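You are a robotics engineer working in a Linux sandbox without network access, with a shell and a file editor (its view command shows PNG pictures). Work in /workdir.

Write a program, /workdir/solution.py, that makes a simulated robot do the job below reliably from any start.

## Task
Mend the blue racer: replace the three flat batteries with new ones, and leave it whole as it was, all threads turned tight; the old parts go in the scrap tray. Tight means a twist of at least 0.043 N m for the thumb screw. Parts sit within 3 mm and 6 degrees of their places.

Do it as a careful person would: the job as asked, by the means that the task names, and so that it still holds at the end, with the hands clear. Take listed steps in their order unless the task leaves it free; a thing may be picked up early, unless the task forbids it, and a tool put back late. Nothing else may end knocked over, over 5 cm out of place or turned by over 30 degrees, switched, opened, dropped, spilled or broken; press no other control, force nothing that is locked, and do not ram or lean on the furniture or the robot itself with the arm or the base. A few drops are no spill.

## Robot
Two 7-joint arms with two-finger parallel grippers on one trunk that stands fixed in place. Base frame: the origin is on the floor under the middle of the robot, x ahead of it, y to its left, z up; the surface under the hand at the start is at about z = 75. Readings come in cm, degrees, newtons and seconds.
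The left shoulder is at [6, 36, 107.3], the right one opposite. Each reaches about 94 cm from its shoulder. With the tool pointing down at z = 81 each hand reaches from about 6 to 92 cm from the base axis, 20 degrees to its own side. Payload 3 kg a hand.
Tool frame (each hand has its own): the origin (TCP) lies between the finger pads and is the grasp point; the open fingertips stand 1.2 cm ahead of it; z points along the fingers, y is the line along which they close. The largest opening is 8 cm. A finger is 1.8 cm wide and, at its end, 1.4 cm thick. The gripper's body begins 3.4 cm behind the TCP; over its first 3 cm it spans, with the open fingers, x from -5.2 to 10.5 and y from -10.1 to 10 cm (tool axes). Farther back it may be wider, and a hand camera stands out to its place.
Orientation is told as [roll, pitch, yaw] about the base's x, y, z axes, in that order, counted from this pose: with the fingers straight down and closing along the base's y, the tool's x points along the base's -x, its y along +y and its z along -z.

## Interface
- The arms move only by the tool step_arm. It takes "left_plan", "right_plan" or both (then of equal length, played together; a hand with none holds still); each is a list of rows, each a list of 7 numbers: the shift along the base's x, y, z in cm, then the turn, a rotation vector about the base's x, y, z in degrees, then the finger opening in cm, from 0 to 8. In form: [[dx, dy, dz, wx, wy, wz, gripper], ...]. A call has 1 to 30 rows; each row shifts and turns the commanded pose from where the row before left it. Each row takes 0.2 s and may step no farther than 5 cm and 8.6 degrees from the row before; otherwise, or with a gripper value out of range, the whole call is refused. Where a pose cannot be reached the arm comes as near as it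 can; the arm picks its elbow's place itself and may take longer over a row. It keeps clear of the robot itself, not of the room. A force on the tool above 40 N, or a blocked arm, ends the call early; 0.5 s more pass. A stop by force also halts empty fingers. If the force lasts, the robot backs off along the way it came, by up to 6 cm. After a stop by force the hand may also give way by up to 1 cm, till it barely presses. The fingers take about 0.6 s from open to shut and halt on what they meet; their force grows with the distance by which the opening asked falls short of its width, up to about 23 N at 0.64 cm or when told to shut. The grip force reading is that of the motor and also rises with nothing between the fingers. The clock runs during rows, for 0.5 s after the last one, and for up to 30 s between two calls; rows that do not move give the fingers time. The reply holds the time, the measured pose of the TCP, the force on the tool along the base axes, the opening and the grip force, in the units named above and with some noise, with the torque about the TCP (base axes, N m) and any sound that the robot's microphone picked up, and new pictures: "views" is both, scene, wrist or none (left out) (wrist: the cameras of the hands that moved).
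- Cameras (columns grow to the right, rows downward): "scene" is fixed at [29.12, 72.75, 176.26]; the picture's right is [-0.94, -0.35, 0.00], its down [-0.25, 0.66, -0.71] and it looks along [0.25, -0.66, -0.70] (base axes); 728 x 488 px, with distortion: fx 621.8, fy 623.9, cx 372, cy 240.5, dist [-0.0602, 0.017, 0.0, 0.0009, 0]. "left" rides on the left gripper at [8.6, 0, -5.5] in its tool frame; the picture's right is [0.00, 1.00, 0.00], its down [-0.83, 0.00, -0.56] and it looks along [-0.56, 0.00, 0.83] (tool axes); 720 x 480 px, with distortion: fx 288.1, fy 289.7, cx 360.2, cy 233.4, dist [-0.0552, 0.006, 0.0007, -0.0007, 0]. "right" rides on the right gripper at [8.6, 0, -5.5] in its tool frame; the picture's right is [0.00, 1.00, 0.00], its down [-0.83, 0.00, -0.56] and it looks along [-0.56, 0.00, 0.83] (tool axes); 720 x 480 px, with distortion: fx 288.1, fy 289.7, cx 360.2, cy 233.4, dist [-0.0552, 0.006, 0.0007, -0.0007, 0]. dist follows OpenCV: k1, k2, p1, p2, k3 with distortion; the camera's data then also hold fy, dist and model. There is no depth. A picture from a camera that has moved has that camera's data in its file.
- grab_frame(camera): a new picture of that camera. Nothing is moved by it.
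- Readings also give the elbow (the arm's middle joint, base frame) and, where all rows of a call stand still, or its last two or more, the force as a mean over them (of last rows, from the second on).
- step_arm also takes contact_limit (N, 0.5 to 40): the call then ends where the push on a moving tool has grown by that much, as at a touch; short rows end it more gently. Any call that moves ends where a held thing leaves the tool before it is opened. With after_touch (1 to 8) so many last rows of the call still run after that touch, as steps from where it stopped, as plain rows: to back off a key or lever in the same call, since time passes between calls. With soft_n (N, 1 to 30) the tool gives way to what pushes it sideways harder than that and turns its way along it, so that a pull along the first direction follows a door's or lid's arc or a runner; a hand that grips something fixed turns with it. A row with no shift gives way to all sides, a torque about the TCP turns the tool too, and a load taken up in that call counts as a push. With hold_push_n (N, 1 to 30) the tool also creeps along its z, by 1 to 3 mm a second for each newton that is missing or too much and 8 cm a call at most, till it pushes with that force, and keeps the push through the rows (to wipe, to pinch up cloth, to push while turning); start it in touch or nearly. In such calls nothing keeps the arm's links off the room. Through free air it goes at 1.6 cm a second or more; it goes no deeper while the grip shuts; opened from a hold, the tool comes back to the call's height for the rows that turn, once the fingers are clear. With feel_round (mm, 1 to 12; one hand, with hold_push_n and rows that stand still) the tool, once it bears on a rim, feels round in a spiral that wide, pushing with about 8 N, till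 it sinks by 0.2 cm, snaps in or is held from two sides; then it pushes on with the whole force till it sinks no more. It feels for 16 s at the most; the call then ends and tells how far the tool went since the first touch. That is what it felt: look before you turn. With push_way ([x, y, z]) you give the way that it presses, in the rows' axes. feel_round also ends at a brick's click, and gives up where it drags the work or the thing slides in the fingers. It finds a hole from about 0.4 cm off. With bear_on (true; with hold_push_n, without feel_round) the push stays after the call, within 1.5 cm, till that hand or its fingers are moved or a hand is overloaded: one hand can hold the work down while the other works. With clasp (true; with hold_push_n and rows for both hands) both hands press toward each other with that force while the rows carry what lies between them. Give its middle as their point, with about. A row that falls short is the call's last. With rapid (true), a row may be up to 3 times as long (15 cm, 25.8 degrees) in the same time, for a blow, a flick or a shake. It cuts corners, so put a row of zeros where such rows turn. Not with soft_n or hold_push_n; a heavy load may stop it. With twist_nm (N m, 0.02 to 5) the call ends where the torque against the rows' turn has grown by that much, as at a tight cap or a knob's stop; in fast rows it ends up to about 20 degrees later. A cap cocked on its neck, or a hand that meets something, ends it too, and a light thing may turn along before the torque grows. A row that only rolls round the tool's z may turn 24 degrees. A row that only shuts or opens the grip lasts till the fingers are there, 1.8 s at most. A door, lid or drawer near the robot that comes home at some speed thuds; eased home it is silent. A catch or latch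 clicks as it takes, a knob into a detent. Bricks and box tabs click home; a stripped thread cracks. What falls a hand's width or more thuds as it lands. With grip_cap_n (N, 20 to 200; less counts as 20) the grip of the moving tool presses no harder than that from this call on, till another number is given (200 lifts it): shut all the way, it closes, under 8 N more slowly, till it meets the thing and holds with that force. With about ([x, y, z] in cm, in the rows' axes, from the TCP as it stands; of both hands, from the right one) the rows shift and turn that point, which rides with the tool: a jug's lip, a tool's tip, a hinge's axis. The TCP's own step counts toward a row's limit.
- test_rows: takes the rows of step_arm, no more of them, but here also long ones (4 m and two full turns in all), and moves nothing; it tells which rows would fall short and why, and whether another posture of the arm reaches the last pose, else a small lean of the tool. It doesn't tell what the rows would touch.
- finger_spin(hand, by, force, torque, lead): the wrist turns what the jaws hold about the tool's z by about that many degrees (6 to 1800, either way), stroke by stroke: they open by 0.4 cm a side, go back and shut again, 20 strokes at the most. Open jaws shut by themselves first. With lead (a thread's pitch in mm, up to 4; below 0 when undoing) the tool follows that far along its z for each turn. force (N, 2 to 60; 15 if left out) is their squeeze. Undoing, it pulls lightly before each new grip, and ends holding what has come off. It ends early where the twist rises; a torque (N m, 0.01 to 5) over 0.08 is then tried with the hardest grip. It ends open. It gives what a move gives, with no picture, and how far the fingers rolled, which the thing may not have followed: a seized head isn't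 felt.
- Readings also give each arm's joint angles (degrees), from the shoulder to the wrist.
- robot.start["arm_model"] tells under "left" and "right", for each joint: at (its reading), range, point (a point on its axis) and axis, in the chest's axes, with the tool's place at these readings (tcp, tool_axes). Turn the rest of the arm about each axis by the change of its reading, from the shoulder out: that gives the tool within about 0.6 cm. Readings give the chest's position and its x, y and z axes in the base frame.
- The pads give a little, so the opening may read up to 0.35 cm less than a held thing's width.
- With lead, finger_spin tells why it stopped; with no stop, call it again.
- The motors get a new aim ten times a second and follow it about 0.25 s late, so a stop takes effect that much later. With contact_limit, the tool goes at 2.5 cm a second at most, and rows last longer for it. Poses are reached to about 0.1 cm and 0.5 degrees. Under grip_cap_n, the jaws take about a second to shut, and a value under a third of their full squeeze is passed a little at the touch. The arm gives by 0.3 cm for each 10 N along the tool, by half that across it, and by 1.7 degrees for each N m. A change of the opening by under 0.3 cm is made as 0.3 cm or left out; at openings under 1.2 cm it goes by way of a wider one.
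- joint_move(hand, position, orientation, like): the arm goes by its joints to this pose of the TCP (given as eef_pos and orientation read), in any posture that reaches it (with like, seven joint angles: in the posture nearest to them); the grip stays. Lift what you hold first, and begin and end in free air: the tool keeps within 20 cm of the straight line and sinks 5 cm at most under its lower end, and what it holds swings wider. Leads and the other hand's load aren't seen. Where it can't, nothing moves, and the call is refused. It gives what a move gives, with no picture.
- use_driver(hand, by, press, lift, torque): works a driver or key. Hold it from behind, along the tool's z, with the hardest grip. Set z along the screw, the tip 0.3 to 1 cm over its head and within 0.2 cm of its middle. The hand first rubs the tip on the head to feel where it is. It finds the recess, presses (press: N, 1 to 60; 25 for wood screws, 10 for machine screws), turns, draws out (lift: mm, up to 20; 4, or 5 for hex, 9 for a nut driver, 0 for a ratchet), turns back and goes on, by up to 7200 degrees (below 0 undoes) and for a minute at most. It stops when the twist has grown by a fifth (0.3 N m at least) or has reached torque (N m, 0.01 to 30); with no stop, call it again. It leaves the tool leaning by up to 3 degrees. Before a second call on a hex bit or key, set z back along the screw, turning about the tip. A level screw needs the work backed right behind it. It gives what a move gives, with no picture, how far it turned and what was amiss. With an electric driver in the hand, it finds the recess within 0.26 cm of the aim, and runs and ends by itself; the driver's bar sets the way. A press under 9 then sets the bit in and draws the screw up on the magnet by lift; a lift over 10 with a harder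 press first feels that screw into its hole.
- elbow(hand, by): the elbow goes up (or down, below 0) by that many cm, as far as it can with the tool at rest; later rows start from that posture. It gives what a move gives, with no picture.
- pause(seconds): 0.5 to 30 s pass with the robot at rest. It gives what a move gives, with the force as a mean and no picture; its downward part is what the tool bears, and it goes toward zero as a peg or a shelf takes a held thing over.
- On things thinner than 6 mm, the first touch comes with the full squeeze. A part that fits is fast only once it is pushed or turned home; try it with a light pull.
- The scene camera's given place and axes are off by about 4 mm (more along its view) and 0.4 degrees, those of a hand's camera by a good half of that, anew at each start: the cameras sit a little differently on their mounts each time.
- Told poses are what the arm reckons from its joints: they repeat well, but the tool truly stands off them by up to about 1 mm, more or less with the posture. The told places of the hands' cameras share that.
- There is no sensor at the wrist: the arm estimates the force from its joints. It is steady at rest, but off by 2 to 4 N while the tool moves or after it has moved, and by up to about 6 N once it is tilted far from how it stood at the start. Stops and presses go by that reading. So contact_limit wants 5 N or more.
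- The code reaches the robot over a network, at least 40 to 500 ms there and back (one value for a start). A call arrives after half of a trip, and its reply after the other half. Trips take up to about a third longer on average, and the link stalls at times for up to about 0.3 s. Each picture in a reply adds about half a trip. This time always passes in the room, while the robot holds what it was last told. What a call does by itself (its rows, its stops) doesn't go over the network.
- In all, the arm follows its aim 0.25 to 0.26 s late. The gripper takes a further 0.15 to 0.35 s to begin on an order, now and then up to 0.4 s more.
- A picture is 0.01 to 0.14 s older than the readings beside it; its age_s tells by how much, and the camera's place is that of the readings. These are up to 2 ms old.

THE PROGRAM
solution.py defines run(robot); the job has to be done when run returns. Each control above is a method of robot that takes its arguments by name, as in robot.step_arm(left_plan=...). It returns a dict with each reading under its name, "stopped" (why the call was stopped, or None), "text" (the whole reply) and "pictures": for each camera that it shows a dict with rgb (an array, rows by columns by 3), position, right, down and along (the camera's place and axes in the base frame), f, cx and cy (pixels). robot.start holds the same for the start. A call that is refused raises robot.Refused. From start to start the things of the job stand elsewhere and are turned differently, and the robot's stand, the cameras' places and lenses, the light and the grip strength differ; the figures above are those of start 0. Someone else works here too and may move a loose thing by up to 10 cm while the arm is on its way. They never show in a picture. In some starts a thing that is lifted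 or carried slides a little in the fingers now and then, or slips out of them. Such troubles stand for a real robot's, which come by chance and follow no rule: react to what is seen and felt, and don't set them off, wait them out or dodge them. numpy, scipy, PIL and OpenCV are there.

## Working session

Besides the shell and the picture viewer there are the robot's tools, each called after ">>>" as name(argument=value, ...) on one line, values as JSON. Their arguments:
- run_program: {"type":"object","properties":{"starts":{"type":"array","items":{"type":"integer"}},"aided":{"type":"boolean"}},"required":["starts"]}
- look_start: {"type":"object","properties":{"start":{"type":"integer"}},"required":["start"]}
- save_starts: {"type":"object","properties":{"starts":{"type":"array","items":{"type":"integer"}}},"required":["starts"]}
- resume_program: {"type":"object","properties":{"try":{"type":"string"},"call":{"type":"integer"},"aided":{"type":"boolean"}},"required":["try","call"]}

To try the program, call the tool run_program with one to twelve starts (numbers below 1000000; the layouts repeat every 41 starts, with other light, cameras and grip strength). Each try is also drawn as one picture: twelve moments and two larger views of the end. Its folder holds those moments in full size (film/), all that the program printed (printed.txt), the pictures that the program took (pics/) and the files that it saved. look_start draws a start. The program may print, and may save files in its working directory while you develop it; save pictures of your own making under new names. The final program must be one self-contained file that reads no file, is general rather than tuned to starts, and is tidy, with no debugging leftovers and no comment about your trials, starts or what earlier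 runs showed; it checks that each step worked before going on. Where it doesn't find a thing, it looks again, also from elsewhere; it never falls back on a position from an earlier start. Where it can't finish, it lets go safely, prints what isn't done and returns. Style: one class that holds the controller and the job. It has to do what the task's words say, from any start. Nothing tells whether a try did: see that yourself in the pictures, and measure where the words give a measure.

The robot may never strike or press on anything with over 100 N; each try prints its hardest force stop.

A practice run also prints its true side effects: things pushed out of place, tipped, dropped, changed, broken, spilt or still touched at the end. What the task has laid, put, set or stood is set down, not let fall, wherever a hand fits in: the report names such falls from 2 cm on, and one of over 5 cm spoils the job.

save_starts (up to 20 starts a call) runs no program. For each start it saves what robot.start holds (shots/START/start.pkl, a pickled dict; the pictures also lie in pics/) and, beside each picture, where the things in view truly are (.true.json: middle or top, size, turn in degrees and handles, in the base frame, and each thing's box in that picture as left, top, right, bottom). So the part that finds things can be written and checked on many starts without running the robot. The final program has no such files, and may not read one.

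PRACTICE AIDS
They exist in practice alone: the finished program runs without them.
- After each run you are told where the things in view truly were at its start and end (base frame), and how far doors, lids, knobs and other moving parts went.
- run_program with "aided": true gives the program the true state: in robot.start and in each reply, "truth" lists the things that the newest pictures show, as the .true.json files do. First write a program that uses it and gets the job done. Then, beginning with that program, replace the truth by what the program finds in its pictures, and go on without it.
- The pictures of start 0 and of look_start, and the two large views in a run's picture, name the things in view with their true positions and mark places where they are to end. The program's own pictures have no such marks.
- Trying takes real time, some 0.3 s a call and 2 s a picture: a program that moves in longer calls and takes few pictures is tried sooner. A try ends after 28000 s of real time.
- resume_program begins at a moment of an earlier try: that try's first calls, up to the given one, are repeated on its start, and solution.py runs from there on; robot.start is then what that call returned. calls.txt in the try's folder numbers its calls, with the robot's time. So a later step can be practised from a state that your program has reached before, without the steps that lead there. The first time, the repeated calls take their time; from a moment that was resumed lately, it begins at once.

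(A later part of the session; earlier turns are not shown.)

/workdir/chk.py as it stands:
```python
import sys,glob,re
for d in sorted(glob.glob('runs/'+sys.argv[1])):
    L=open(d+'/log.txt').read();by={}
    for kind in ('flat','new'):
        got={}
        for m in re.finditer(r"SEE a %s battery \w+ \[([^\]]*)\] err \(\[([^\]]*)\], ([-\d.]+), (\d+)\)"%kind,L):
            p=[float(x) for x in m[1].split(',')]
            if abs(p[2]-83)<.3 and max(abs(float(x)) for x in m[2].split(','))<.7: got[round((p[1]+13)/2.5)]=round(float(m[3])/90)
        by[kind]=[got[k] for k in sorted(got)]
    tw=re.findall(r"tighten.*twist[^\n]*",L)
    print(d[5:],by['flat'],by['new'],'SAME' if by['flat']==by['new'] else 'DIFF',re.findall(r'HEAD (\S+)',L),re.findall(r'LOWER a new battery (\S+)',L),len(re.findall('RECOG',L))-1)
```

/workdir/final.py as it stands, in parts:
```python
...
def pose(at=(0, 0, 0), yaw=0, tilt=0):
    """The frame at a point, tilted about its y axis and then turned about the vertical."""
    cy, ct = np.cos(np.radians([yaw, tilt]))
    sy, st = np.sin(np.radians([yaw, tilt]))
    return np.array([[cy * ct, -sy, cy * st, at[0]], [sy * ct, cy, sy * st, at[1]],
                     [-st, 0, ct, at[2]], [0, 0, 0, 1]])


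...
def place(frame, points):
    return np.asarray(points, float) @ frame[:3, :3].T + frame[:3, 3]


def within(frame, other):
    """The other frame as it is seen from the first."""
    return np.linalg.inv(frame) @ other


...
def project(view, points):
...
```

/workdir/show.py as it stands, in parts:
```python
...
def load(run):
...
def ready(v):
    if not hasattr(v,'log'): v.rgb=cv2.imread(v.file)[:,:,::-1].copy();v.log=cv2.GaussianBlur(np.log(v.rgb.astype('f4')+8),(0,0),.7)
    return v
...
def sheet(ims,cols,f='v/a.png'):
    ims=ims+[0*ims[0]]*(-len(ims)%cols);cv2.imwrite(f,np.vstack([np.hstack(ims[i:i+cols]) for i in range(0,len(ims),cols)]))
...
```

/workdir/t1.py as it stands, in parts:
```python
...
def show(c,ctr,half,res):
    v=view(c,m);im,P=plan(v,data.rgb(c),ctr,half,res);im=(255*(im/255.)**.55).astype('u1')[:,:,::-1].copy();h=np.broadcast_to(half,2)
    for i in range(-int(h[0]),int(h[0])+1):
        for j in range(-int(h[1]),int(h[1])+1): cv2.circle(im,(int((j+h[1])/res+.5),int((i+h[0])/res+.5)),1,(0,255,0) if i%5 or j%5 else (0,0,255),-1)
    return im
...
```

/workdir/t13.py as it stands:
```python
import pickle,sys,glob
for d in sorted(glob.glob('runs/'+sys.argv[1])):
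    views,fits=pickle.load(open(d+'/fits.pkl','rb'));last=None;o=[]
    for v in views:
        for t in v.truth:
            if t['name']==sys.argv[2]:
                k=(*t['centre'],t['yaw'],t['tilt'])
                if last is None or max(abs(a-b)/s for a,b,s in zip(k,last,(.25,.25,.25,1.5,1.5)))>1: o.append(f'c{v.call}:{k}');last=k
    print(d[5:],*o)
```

```bash
cd /workdir && python3 chk.py '043*' | cut -c1-200; f=runs/043_start47/log.txt; n=$(grep -n "STEP 12" $f | cut -d: -f1); sed -n "$n,\$p" $f | cut -c1-180 | grep -v "fit likeness\|fit screw_lie" | head -40; grep -E "SEE the cover|LOWER the cover|PLAN the cover" $f; python3 t13.py '043_start47' 'cell cover'
```

```text
043_start37 [-1, 1, -1] [-1, 1, -1] SAME ['1.34', '1.77', '1.45', '1.35'] ['-0.18', '0.48', '-0.17', '-0.1'] 0
043_start38 [-1, 1, -1] [-1, 1, -1] SAME ['1.35', '1.76', '1.43', '1.33'] ['-0.19', '-0.14', '-0.1'] 1
043_start39 [-1, 1, -1] [-1, 1, -1] SAME ['1.35', '1.8', '1.44', '1.37'] ['-0.13', '-0.11', '-0.14'] 0
043_start40 [-1, 1, -1] [-1, 1, -1] SAME ['1.38', '1.82', '1.46', '1.35'] ['-0.05', '-0.06', '-0.04'] 2
043_start42 [-1, 1, -1] [-1, 1, -1] SAME ['1.37', '1.8', '1.45', '1.37'] ['0.01', '-0.07', '-0.06', '-0.08'] 1
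043_start43 [-1, 1, -1] [-1, 1, -1] SAME ['1.35', '1.78', '1.43', '1.35'] ['-0.15', '-0.19', '-0.03'] 0
043_start44 [-1, 1, -1] [-1, 1, -1] SAME ['1.34', '1.77', '1.46', '1.35'] ['-0.16', '-0.18', '-0.12'] 0
043_start45 [-1, 1, -1] [-1, 1, -1] SAME ['1.41', '1.81', '1.46', '1.38'] ['-0.02', '-0.11', '-0.1'] 1
043_start46 [-1, 1, -1] [-1, 1, -1] SAME ['1.35', '1.78', '1.44', '1.35'] ['-0.11', '-0.11', '-0.11'] 0
043_start47 [-1, 1, -1] [-1, 1, -1] SAME ['1.35', '1.78'] ['-0.08', '-0.12', '-0.06', '-0.37'] 2
043_start48 [-1, 1, -1] [-1, 1, -1] SAME ['1.37', '1.8', '1.45', '1.36'] ['0.01', '-0.11', '-0.19'] 0
043_start49 [-1, 1, -1] [-1, 1, -1] SAME ['1.36', '1.8', '1.44', '1.34'] ['-0.06', '-0.07', '-0.11'] 0
STEP 12 refit_cover
   PLAN the cover right [66.21, -23.73, 77.8, 89.7, 0.0] cost 0.5 (0.33, 0, 0, 0)
c429 720.7 r travel<reach_for<take [63.25, -0.51, 88.6] [0.1, -0.1, 89.8] Fz -0.2 Mz -0.01 w 0.0 j [16, 17, -50]  
c430 724.0 r travel<reach_for<take [66.23, -23.72, 88.66] [0.1, -0.1, 89.8] Fz 0.9 Mz 0.01 w 7.26 j [-3, 15, -72]  
c431 PIC right
     fit see<sight [88] m 0.79 d [-0.61, 0.17, -0.0, 0.05, 0.0]
     fit see<sight [88] m 0.57 d [-0.64, 0.27, -0.0, 0.07, 0.0]
   SEE the cover True [65.6, -23.56, 76.95, 89.75, 0.2] err ([0.0, 0.09, 0.05], -90.0, 0)
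c432 728.6 r descend<reach_for<take [65.66, -23.54, 80.11] [0.1, -0.1, 89.8] Fz 2.4 Mz 0.07 w 7.26 j [-1, 12, -69]  
c433 PIC right
     fit see<sight [89] m 0.1 d [0.74, 0.44, -0.0, -0.11, 0.0]
     fit see<sight [89] m 0.11 d [-0.78, -0.36, 0.0, 0.29, -0.0]
   SEE the cover False [65.6, -23.56, 76.95, 89.75, 0.2] err ([-2.9, -0.51, 0.05], -89.0, 0)
PRINT c433 the cover is not where it was
c434 730.1 r clear_hand [65.66, -23.54, 80.11] [0.1, -0.1, 89.8] Fz 2.4 Mz 0.09 w 7.94 j [-1, 12, -69]  
c435 732.9 r clear_hand [65.6, -23.47, 89.15] [0.1, -0.1, 89.8] Fz -1.4 Mz -0.03 w 7.94 j [-3, 15, -71]  
c436 733.7 r look_over<search<take [65.6, -23.48, 89.13] [0.1, -0.1, 89.8] Fz -1.6 Mz -0.03 w 7.94 j [-3, 15, -71]  
c437 738.5 r travel<look_round<look_over [65.63, -23.65, 93.19] [0.2, 0.0, -60.0] Fz -1.2 Mz -0.14 w 7.94 j [18, -6, 69]  
c438 PIC right
c439 741.5 r travel<look_round<look_over [65.63, -23.53, 93.07] [0.1, 0.0, 20.0] Fz -0.3 Mz -0.02 w 7.94 j [7, 4, -6]  
c440 PIC right
c441 744.7 r travel<look_round<look_over [65.56, -23.52, 93.17] [-0.1, 0.3, 100.0] Fz 0.0 Mz -0.06 w 7.94 j [-3, 16, -82]  
c442 PIC right
c443 747.8 r travel<look_round<look_over [65.61, -23.62, 93.15] [0.0, 0.3, 179.9] Fz -0.6 Mz 0.07 w 7.94 j [-14, 28, -158]  
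c444 PIC right
   RECOGNISE the cover 19 1.00 [-20, -5, -6, 1, 0] err [0.04, -0.05, -0.01]
PRINT c444 Stopped: the cover lies where no hand gets at it. Not done: put the co
c445 752.0 r clear_hand [65.61, -23.61, 93.15] [0.0, 0.3, 179.8] Fz -0.6 Mz 0.07 w 7.94 j [-14, 28, -158]  
c446 752.8 r clear_hand [65.61, -23.61, 93.15] [0.0, 0.3, 179.8] Fz -0.4 Mz 0.06 w 7.94 j [-14, 28, -158]  
c447 754.0 r park [65.57, -23.59, 96.99] [-0.1, 0.3, 179.8] Fz -1.0 Mz -0.1 w 7.94 j [-15, 29, -160]  
c448 759.6 r park [48.03, -47.02, 107.98] [0.0, -0.2, 0.0] Fz -0.6 Mz 0.03 w 7.94 j [-31, 15, -19]  
   PLAN the cover right [63.32, -3.01, 84.51, 89.9, 0.0] cost 0.2 (0.33, 0, 0, 0)
   LOWER the cover 0.01
   PLAN the cover right [66.21, -23.73, 77.8, 89.7, 0.0] cost 0.5 (0.33, 0, 0, 0)
   SEE the cover True [65.6, -23.56, 76.95, 89.75, 0.2] err ([0.0, 0.09, 0.05], -90.0, 0)
   SEE the cover False [65.6, -23.56, 76.95, 89.75, 0.2] err ([-2.9, -0.51, 0.05], -89.0, 0)
043_start47 c0:(63.3, -3.9, 83.6, -90.0, 0) c165:(66.3, -24.6, 85.5, -90.0, 0) c176:(65.6, -24.6, 76.9, -90.0, 0) c433:(68.5, -24.0, 76.9, -89.0, 0)
```

View /workdir/runs/043_start47/film.png

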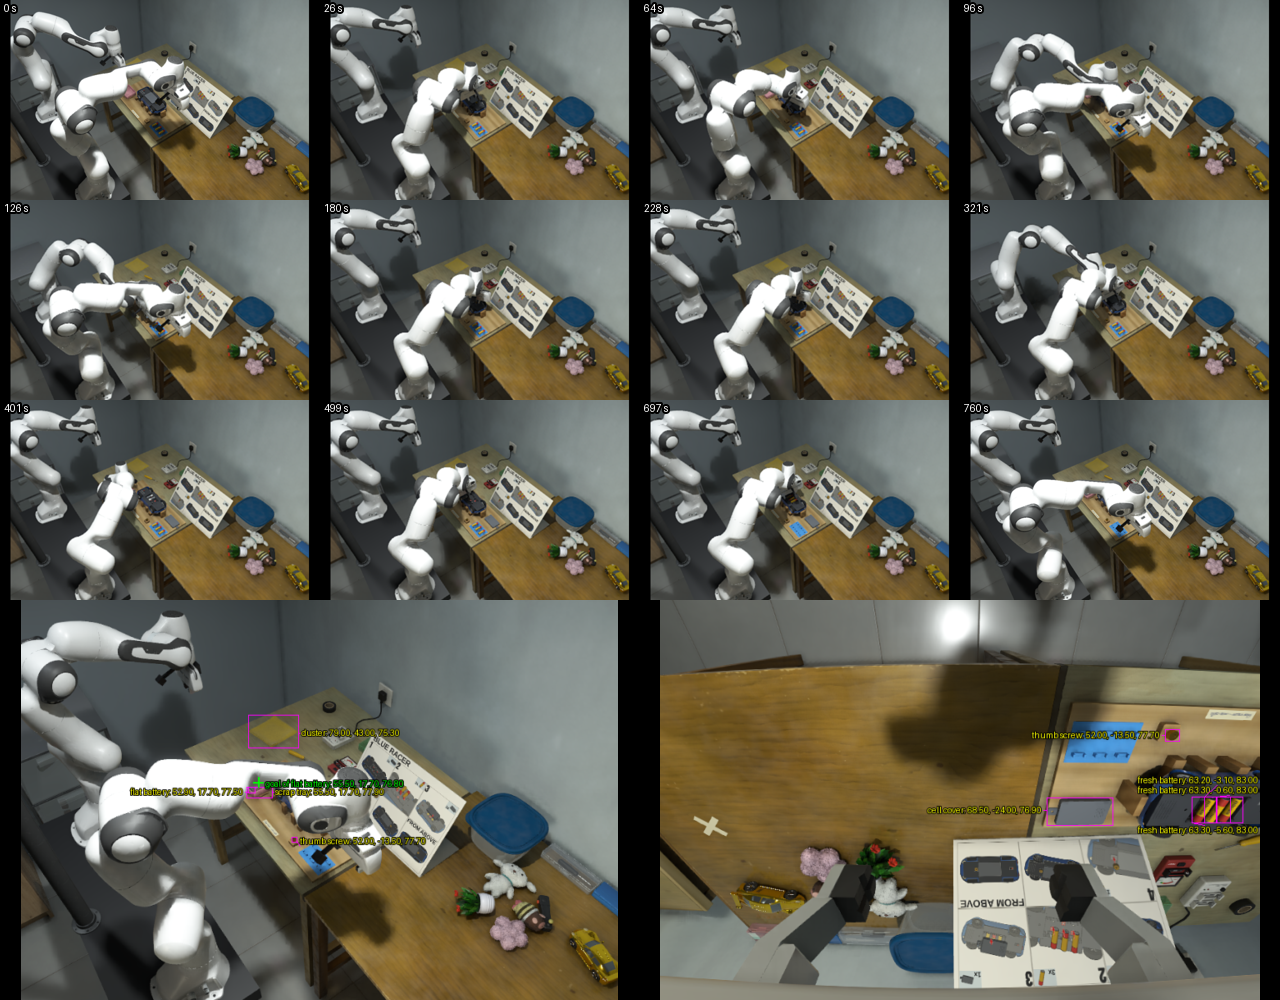

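```bash
cd /workdir && python3 - <<'E'
import json,glob,pickle,numpy as np
seen={}
for f in sorted(glob.glob('shots/*/pics/*.true.json')+glob.glob('shots/*/*.true.json')):
    s=int(f.split('/')[1]);d=json.load(open(f));d=d if isinstance(d,list) else d.get('things',d)
    for t in d: seen.setdefault(s%41,{})[t['name']]=t
print(seen[0].get('blue racer leaflet'))
for s,T in sorted(seen.items()):
    r=T.get('blue racer') or T.get('battery job board');L=T.get('blue racer leaflet')
    if not L or 'blue racer' not in T: print(s,'-',end='; ');continue
    c=np.array(r['centre']);l=np.array(L['centre'])
    print(s,round(l[1]-c[1]-.2,1),round(c[0]-l[0],1),L['yaw'],end='; ')
print();print(sorted({n for T in seen.values() for n in T}))
E
```

```text
None
0 -; 1 -; 2 -; 3 -; 4 -23.4 -22.3 -94.0; 5 -; 6 -; 7 -22.7 -22.7 -89.0; 8 -20.2 -21.7 -92.0; 9 -; 10 -20.8 -23.0 -91.0; 11 -; 12 -20.9 -24.0 -89.0; 13 -; 14 -22.6 -21.0 -90.0; 15 -; 16 -20.8 -22.9 -86.0; 17 -; 18 -16.5 -21.4 -90.0; 19 -; 20 -; 21 -; 22 -; 23 -17.6 -22.5 -89.0; 24 -17.0 -21.7 -92.0; 25 -; 26 -; 27 -; 28 -; 29 -; 30 -; 31 -22.1 -24.3 -89.0; 32 -; 33 -; 34 -; 35 -22.2 -21.7 -92.0; 36 -; 37 -22.0 -22.5 -91.0; 38 -19.7 -23.4 -90.0; 39 -; 40 -; 
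['battery charger', 'battery job board', 'battery tester', 'blue racer', 'blue racer leaflet', 'cell cover', 'charger switch', 'duster', 'fresh battery', 'rally scrap', 'scrap tray', 'screwdriver', 'test button', 'thumb screw']
```

```bash
cd /workdir && python3 - <<'E'
import show,final as F,numpy as np,cv2,glob
ims=[]
for run in ('043_start47','043_start45','043_start38'):
    views,fits=show.load(run);car=views[-1].car
    L=[t for v in views for t in v.truth if 'leaflet' in t['name']][0];print(L, F.within(car,F.pose(L['centre']))[:3,3])
    best=[v for v in views if v.car is not None and any('leaflet' in t['name'] for t in v.truth) and v.file]
    v=max(best,key=lambda v:-np.linalg.norm(F.project(v,F.place(car,(-20,-14,-8)))-[360,200]))
    show.ready(v);im=v.rgb[:,:,::-1].copy()
    for y in (-12.5,-15,-17.5):
        for x in range(-44,1,2): cv2.circle(im,tuple(F.project(v,F.place(car,(x,y,-8.1))).round().astype(int).tolist()),2,(0,255,0) if y==-12.5 else (0,0,255),-1)
    ims.append(im)
show.sheet(ims,3)
E
```

```text
{'name': 'blue racer leaflet', 'centre': [86.3, -27.5, 88.3], 'size': [42.0, 19.3, 26.5], 'yaw': -88.0, 'tilt': 0, 'foot_top_z': [75.0, 101.5]} [-24.35 -23.04   5.16]
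{'name': 'blue racer leaflet', 'centre': [90.6, -11.4, 88.3], 'size': [42.0, 19.3, 26.5], 'yaw': -94.0, 'tilt': 0, 'foot_top_z': [75.0, 101.5]} [-23.55 -22.3    5.23]
{'name': 'blue racer leaflet', 'centre': [96.7, -7.7, 88.3], 'size': [42.0, 19.3, 26.5], 'yaw': -90.0, 'tilt': 0, 'foot_top_z': [75.0, 101.5]} [-19.75 -23.51   5.16]
```

View /workdir/v/a.png

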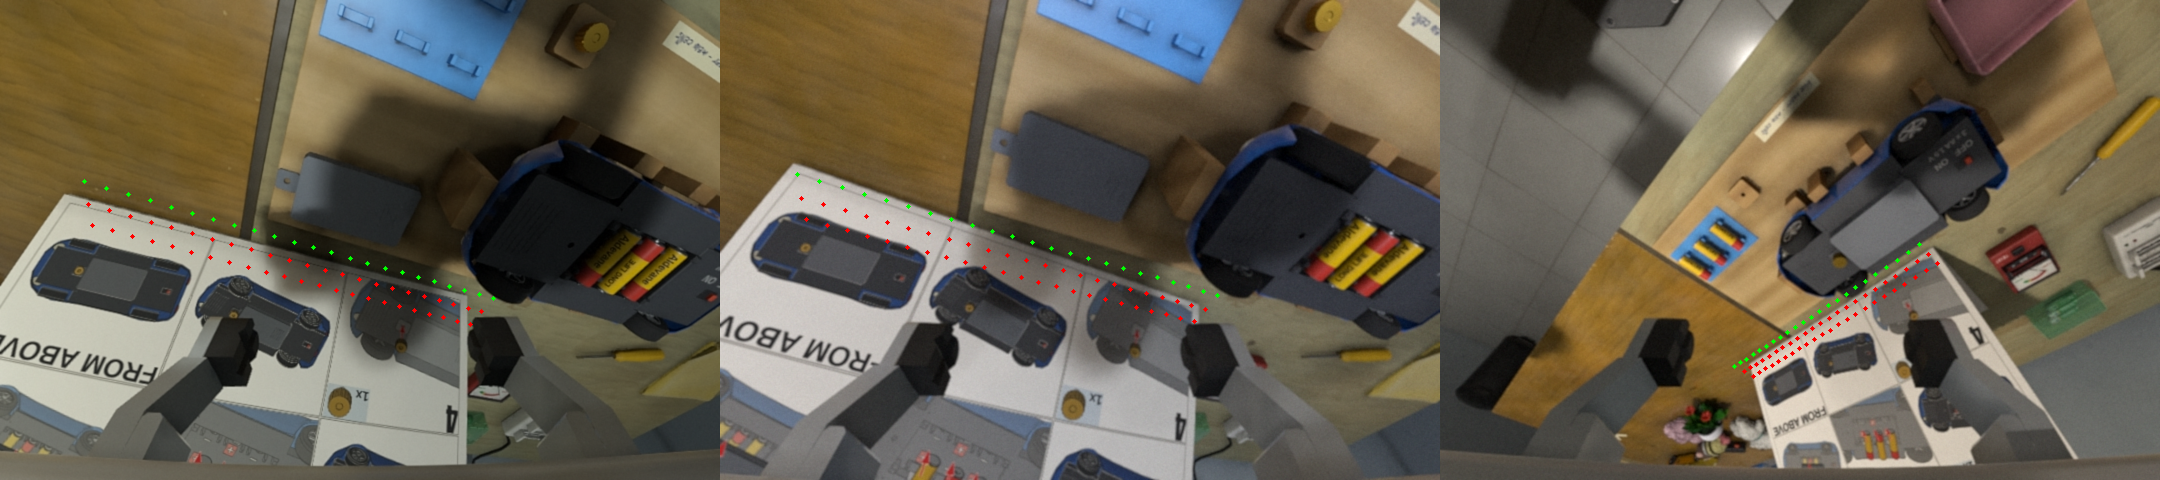

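```bash
cd /workdir && cat t13.py; cat > t15.py <<'E'
import pickle,glob,numpy as np
for d in sorted(glob.glob('runs/0[234]*')):
    try: views,fits=pickle.load(open(d+'/fits.pkl','rb'))
    except Exception: continue
    if not isinstance(views,list) or not views or not getattr(views[-1],'truth',None): continue
    for name in ('cell cover','scrap tray','blue racer','battery job board','blue racer leaflet'):
        last=None
        for v in views:
            t=[t for t in v.truth if t['name']==name]
            if not t: continue
            c=np.array(t[0]['centre'])
            if last is not None and np.linalg.norm(c-last)>1 and abs(c[2]-last[2])<.3 and (name!='cell cover' or c[2]<77.2): print(d,name,v.call,last,(c-last).round(1),v.st)
            last=c
E
python3 t15.py; grep -c "is not where it was" runs/0[234]*/printed.txt | grep -v ":0"
```

```text
import pickle,sys,glob
for d in sorted(glob.glob('runs/'+sys.argv[1])):
    views,fits=pickle.load(open(d+'/fits.pkl','rb'));last=None;o=[]
    for v in views:
        for t in v.truth:
            if t['name']==sys.argv[2]:
                k=(*t['centre'],t['yaw'],t['tilt'])
                if last is None or max(abs(a-b)/s for a,b,s in zip(k,last,(.25,.25,.25,1.5,1.5)))>1: o.append(f'c{v.call}:{k}');last=k
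    print(d[5:],*o)
runs/032_start7 scrap tray 253 [55.4 22.7 78.2] [ 0.4 -0.9  0.2] look_round<count_scrap<scrap
runs/043_start47 cell cover 433 [ 65.6 -24.6  76.9] [2.9 0.6 0. ] sight<reach_for<take
runs/028_start18/printed.txt:3
runs/030_start13/printed.txt:1
runs/031_start1/printed.txt:6
runs/031_start13/printed.txt:2
runs/031_start7/printed.txt:6
runs/033_start21/printed.txt:1
runs/043_start47/printed.txt:1
```

```bash
cd /workdir && cat > ctx.sh <<'E'
#!/bin/sh
# ctx.sh RUN regex before after
f=runs/$1/log.txt; n=$(grep -nE "$2" $f | head -1 | cut -d: -f1); sed -n "$((n-$3)),$((n+$4))p" $f | grep -vE "fit (likeness|screw_lie)| PIC " | sed 's/ Mz [-0-9.]*//; s/stopped in row/ROW/; s/(\(left\|right\) hand)//; s/the force on the tool changed/F/; s/  */ /g; s/, /,/g' | cut -c1-${5:-150}
E
chmod +x ctx.sh; for r in 38 40; do echo "== $r"; grep -vE "fit (likeness|screw_lie)" runs/043_start$r/log.txt | grep -B12 -m1 "PRINT.*does not stand" | grep -E "LOWER|SEE|fit|GRASP|PRINT" | cut -c1-170; grep -m1 "RECOGNISE the thumb" runs/043_start$r/log.txt; done; ./ctx.sh 043_start40 "PRINT.*its place" 12 1; for r in 42 47; do echo "== $r"; ./ctx.sh 043_start$r "PRINT.*in its slot" 14 0; grep -m1 -A3 "RECOGNISE a new" runs/043_start$r/log.txt | grep -E "REC|PLAN"; done
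```

```text
== 38
   LOWER the thumb screw -0.03
     fit see<stand_screw [35] m 0.68 d [-0.05, -0.01, 0.0, -0.0, -0.0]
   SEE the thumb screw True [61.88, 1.46, 78.31, 90.07, 0.0] err ([-0.12, 0.06, 0.04], -142.0, 0)
PRINT c146 the screw does not stand in its stand
   RECOGNISE the thumb screw 19 0.88 [-11, 11, -5, -90, 0] err [-0.08, 0.03, 0.02]
== 40
     fit see_grasp<look [34] m 0.16 d [0.0, -0.0, 0.04, -0.0, -0.0]
   GRASP the thumb screw [0.34, 0.0, -0.7, 0.0, 0.06] err ([0.01, 0.02, 0.1], -70.0, 0)
     fit see_car<insert [34] m 1.0 d [-0.03, 0.06, -0.0, -0.0, 0.0]
   LOWER the thumb screw 0.07
     fit see<stand_screw [35] m 0.94 d [0.02, -0.01, -0.0, -0.0, -0.0]
   SEE the thumb screw True [67.03, -18.4, 78.3, 89.94, -0.0] err ([0.03, 0.1, 0.03], -70.0, 0)
PRINT c140 the screw does not stand in its stand
   RECOGNISE the thumb screw 19 0.99 [-11, 11, -5, -89, 0] err [0.06, 0.09, -0.0]
 fit see_grasp<look [52] m 0.52 d [-0.0,-0.0,0.02,0.03,0.04]
 fit see_grasp<look [52] m 0.52 d [-0.0,0.0,0.21,0.03,0.04]
 fit see_grasp<look [52] m 0.02 d [-0.0,0.0,0.02,-0.0,-0.0]
 fit see_grasp<look [52] m 0.62 d [0.0,-0.0,0.02,0.02,0.03]
 fit see_grasp<look [52] m 0.62 d [-0.0,0.0,0.22,0.02,0.03]
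 fit see_grasp<look [52] m 0.05 d [0.0,-0.0,-0.05,-0.0,-0.0]
 GRASP a flat battery [-0.12,0.0,-0.71,90.04,0.04] err ([-0.01,0.04,0.12],145.0,5)
c258 505.3 r lay<scrap [70.8,12.52,80.2] [-0.2,4.8,144.3] Fz -0.8 w 4.95 j [36,3,-104] 
c259 506.3 r settle<lower<lay [70.82,12.51,80.2] [-0.2,4.8,143.8] Fz 0.9 w 4.95 j [37,2,-103] ['right hand out of reach,approached as far as the arm c
c260 507.4 r settle<lower<lay [70.62,12.44,80.12] [-0.3,4.0,137.0] Fz -0.2 w 4.95 j [37,2,-97] ['right hand out of reach,approached as far as the arm 
c261 508.6 r settle<lower<lay [70.51,12.27,80.19] [-0.2,3.5,129.8] Fz -1.4 w 4.95 j [37,0,-91] ['right hand out of reach,approached as far as the arm 
c262 509.8 r settle<lower<lay [70.28,12.21,80.15] [-0.2,2.5,119.0] Fz -1.3 w 4.95 j [38,-2,-81] ['right hand out of reach,approached as far as the arm
PRINT c262 the hand does not get to its place
c263 511.8 r carry<travel<lay [70.27,12.22,86.16] [-0.2,2.5,119.0] Fz -0.8 w 4.95 j [38,-1,-81] 
== 42
 GRASP a new battery [0.05,0.07,-0.87,-90.06,0.01] err ([0.08,-0.01,0.05],-90.0,13)
 fit see_car<insert [76] m 0.54 d [-0.01,-0.04,-0.0,-0.0,0.0]
 CAR True [78.41,1.81,83.16,90.2,0.0]
c406 691.4 r settle<lower<insert [78.39,3.99,85.92] [-0.3,-16.1,90.2] Fz 0.7 w 4.95 j [11,38,-59] 
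c407 692.4 r settle<lower<insert [78.38,3.99,85.91] [-0.2,-16.1,90.2] Fz 0.7 w 4.95 j [11,38,-59] 
c408 693.4 r settle<lower<insert [78.39,3.99,85.92] [-0.3,-16.1,90.2] Fz 0.6 w 4.95 j [11,38,-59] 
c409 694.4 r settle<lower<insert [78.34,4.08,85.91] [-0.3,-16.1,90.2] Fz 0.2 w 4.95 j [11,38,-59] 
c410 698.2 r touch<lower<insert [78.34,4.04,84.58] [-0.2,-16.1,90.2] Fz 3.1 w 4.95 j [11,38,-59] ROW 16 : the force on the tool change 
 LOWER a new battery -0.06
c411 699.8 r release<fill [78.34,4.04,84.58] [-0.2,-16.1,90.2] Fz 3.0 w 5.75 j [11,38,-59] 
c412 701.2 r release<fill [78.38,4.07,87.62] [-0.2,-16.1,90.2] Fz 0.5 w 5.75 j [11,38,-58] 
 fit see<fill [77] m 0.85 d [0.04,0.37,0.0,-0.09,-0.0]
 SEE a new battery True [78.36,4.68,83.06,0.11,0.0] err ([0.16,0.18,0.06],-90.0,23)
PRINT c413 a new battery does not lie in its slot
   RECOGNISE a new battery 19 0.79 [3, 0, 0, -89, 1] err [0.21, -0.08, 0.12]
   PLAN a new battery left [78.41, 4.42, 84.66, -88.91, 0.0] cost 13.5 (-0.37, 90, 0, 0)
== 47
 fit see_grasp<look [76] m 0.85 d [0.0,-0.0,0.02,-0.02,0.0]
 fit see_grasp<look [76] m 0.85 d [0.0,0.0,0.22,-0.02,-0.0]
 fit see_grasp<look [76] m 0.85 d [0.0,0.0,0.42,-0.01,-0.01]
 GRASP a new battery [0.06,0.07,-0.8,-90.04,-0.04] err ([0.03,0.04,0.02],-91.0,3)
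 fit see_car<insert [76] m 1.0 d [0.04,0.01,0.0,0.0,0.0]
 CAR True [63.34,-3.07,83.14,89.86,0.0]
c389 657.5 r settle<lower<insert [63.31,-0.62,85.9] [0.0,0.1,90.0] Fz 1.9 w 4.98 j [16,17,-49] 
c390 661.7 r touch<lower<insert [63.39,-0.65,84.54] [0.0,0.1,90.0] Fz 1.3 w 4.98 j [16,17,-49] ROW 18 : the force on the tool change 
 LOWER a new battery -0.06
c391 663.0 r release<fill [63.39,-0.65,84.54] [0.0,0.1,90.0] Fz 1.1 w 5.78 j [16,17,-49] 
c392 664.4 r release<fill [63.44,-0.67,87.56] [0.0,0.1,90.0] Fz -1.3 w 5.78 j [15,18,-49] 
 fit see<fill [77] m 0.78 d [0.06,0.39,0.0,1.38,-0.0]
 SEE a new battery True [63.33,-0.18,83.04,1.24,0.0] err ([0.03,0.32,-0.26],-93.0,14)
PRINT c393 a new battery does not lie in its slot
   RECOGNISE a new battery 19 0.79 [3, 0, 0, -92, -10] err [0.03, -0.03, 0.08]
   PLAN a new battery right [63.33, -0.53, 84.53, 87.41, 0.0] cost 22.4 (-0.37, 90, 0, 0)
```

```bash
cd /workdir && grep -E "^c2(4[89]|5[0-9]|6[0-9]|7[0-4]) |PLAN a flat|GRASP a flat|LOWER a flat|SEE the scrap" runs/043_start40/log.txt | sed -n '/c248/,/c274/p' | sed 's/ Mz [-0-9.]*//; s/  */ /g; s/, /,/g' | cut -c1-330
```

```text
c248 489.3 r lift_out<pick<take [74.23,-9.04,84.55] [0.3,0.2,89.9] Fz 1.8 w 5.79 j [11,14,-61] 
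c249 491.3 r close_on<lift_out<pick [74.23,-9.04,84.54] [0.4,0.2,89.9] Fz 1.8 w 4.95 j [11,14,-61] 
c250 492.6 r pick<take<scrap [74.22,-9.04,85.37] [0.4,0.2,89.9] Fz 0.5 w 4.95 j [10,14,-61] 
c251 494.2 r carry<travel<scrap [67.83,-9.06,85.26] [0.3,0.2,89.9] Fz -0.1 w 4.95 j [10,15,-58] 
c252 495.4 r carry<travel<scrap [67.78,-9.04,86.25] [0.4,0.2,89.9] Fz -0.6 w 4.95 j [9,15,-58] 
c253 499.1 r carry<travel<scrap [71.16,12.76,86.28] [0.1,8.1,-179.9] Fz 0.6 w 4.95 j [25,26,-131] 
c254 PIC right
 GRASP a flat battery [-0.11,-0.0,-0.71,90.01,0.01] err ([-0.03,0.06,0.1],-180.0,8)
 SEE the scrap tray True [69.98,12.79,77.87,-89.55,-0.0] err ([-0.52,0.09,-0.03],-90.0,0)
c255 501.0 r carry<travel<lay [71.19,12.82,81.84] [0.1,8.1,-179.5] Fz 0.5 w 4.95 j [26,25,-131] 
c256 503.0 r carry<travel<lay [70.94,12.64,81.91] [-0.3,4.8,144.7] Fz 0.0 w 4.95 j [33,15,-102] ['right hand out of reach,approached as far as the arm can: row 6 (row 6: the arm is stretched; short by 0.2 cm and 7.0 degrees)']
c257 PIC right
 GRASP a flat battery [-0.12,0.0,-0.71,90.04,0.04] err ([-0.01,0.04,0.12],145.0,5)
c258 505.3 r lay<scrap [70.8,12.52,80.2] [-0.2,4.8,144.3] Fz -0.8 w 4.95 j [36,3,-104] 
c259 506.3 r settle<lower<lay [70.82,12.51,80.2] [-0.2,4.8,143.8] Fz 0.9 w 4.95 j [37,2,-103] ['right hand out of reach,approached as far as the arm can: row 1 (row 1: the arm is stretched; short by 0.1 cm and 7.0 degrees)']
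c260 507.4 r settle<lower<lay [70.62,12.44,80.12] [-0.3,4.0,137.0] Fz -0.2 w 4.95 j [37,2,-97] ['right hand out of reach,approached as far as the arm can: row 2 (row 2: the arm is stretched; short by 0.3 cm and 7.0 degrees)']
c261 508.6 r settle<lower<lay [70.51,12.27,80.19] [-0.2,3.5,129.8] Fz -1.4 w 4.95 j [37,0,-91] ['right hand out of reach,approached as far as the arm can: row 2 (row 2: the arm is stretched; short by 0.2 cm and 7.0 degrees)']
c262 509.8 r settle<lower<lay [70.28,12.21,80.15] [-0.2,2.5,119.0] Fz -1.3 w 4.95 j [38,-2,-81] ['right hand out of reach,approached as far as the arm can: row 2 (row 2: the arm is stretched; short by 0.3 cm and 4.0 degrees)']
c263 511.8 r carry<travel<lay [70.27,12.22,86.16] [-0.2,2.5,119.0] Fz -0.8 w 4.95 j [38,-1,-81] 
c264 516.1 r carry<travel<lay [66.75,-2.92,86.19] [-0.2,-16.0,0.0] Fz -0.4 w 4.95 j [57,-29,19] 
c265 PIC right
 GRASP a flat battery [-0.12,0.0,-0.71,90.04,0.04] err ([-0.07,-0.02,0.08],0.0,16)
c266 520.0 r lay<clear_hand [66.78,-2.89,79.82] [-0.1,-16.0,-0.5] Fz 0.2 w 4.95 j [54,-25,18] 
c267 521.1 r settle<lower<lay [66.67,-2.92,79.37] [-0.1,-16.0,-0.5] Fz 1.3 w 4.95 j [54,-25,18] 
c268 525.6 r touch<lower<lay [66.64,-2.92,77.87] [-0.1,-16.0,-0.5] Fz 2.1 w 4.95 j [53,-24,18] stopped in row 18 (right hand): the force on the tool change 
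 LOWER a flat battery 0.03
c269 527.4 r release<lay<clear_hand [66.64,-2.92,77.87] [-0.1,-16.0,-0.5] Fz 1.5 w 5.76 j [53,-24,18] 
c270 528.9 r release<lay<clear_hand [66.62,-2.91,80.83] [-0.1,-16.0,-0.5] Fz -0.1 w 5.76 j [54,-26,19] 
c271 530.5 r clear_hand [66.62,-2.9,80.83] [-0.1,-16.0,-0.5] Fz 0.0 w 6.57 j [54,-26,19] 
c272 533.2 r clear_hand [66.63,-2.93,89.14] [-0.1,-16.0,-0.5] Fz -0.1 w 6.57 j [58,-30,21] 
c273 534.7 r look_over<search<scrap [66.63,-2.93,89.13] [-0.1,-16.0,-0.5] Fz -0.1 w 7.95 j [58,-30,21] 
c274 537.5 r travel<look_round<look_over [66.77,-2.87,93.17] [0.0,0.1,-60.0] Fz 0.1 w 7.95 j [60,-39,72] 
```

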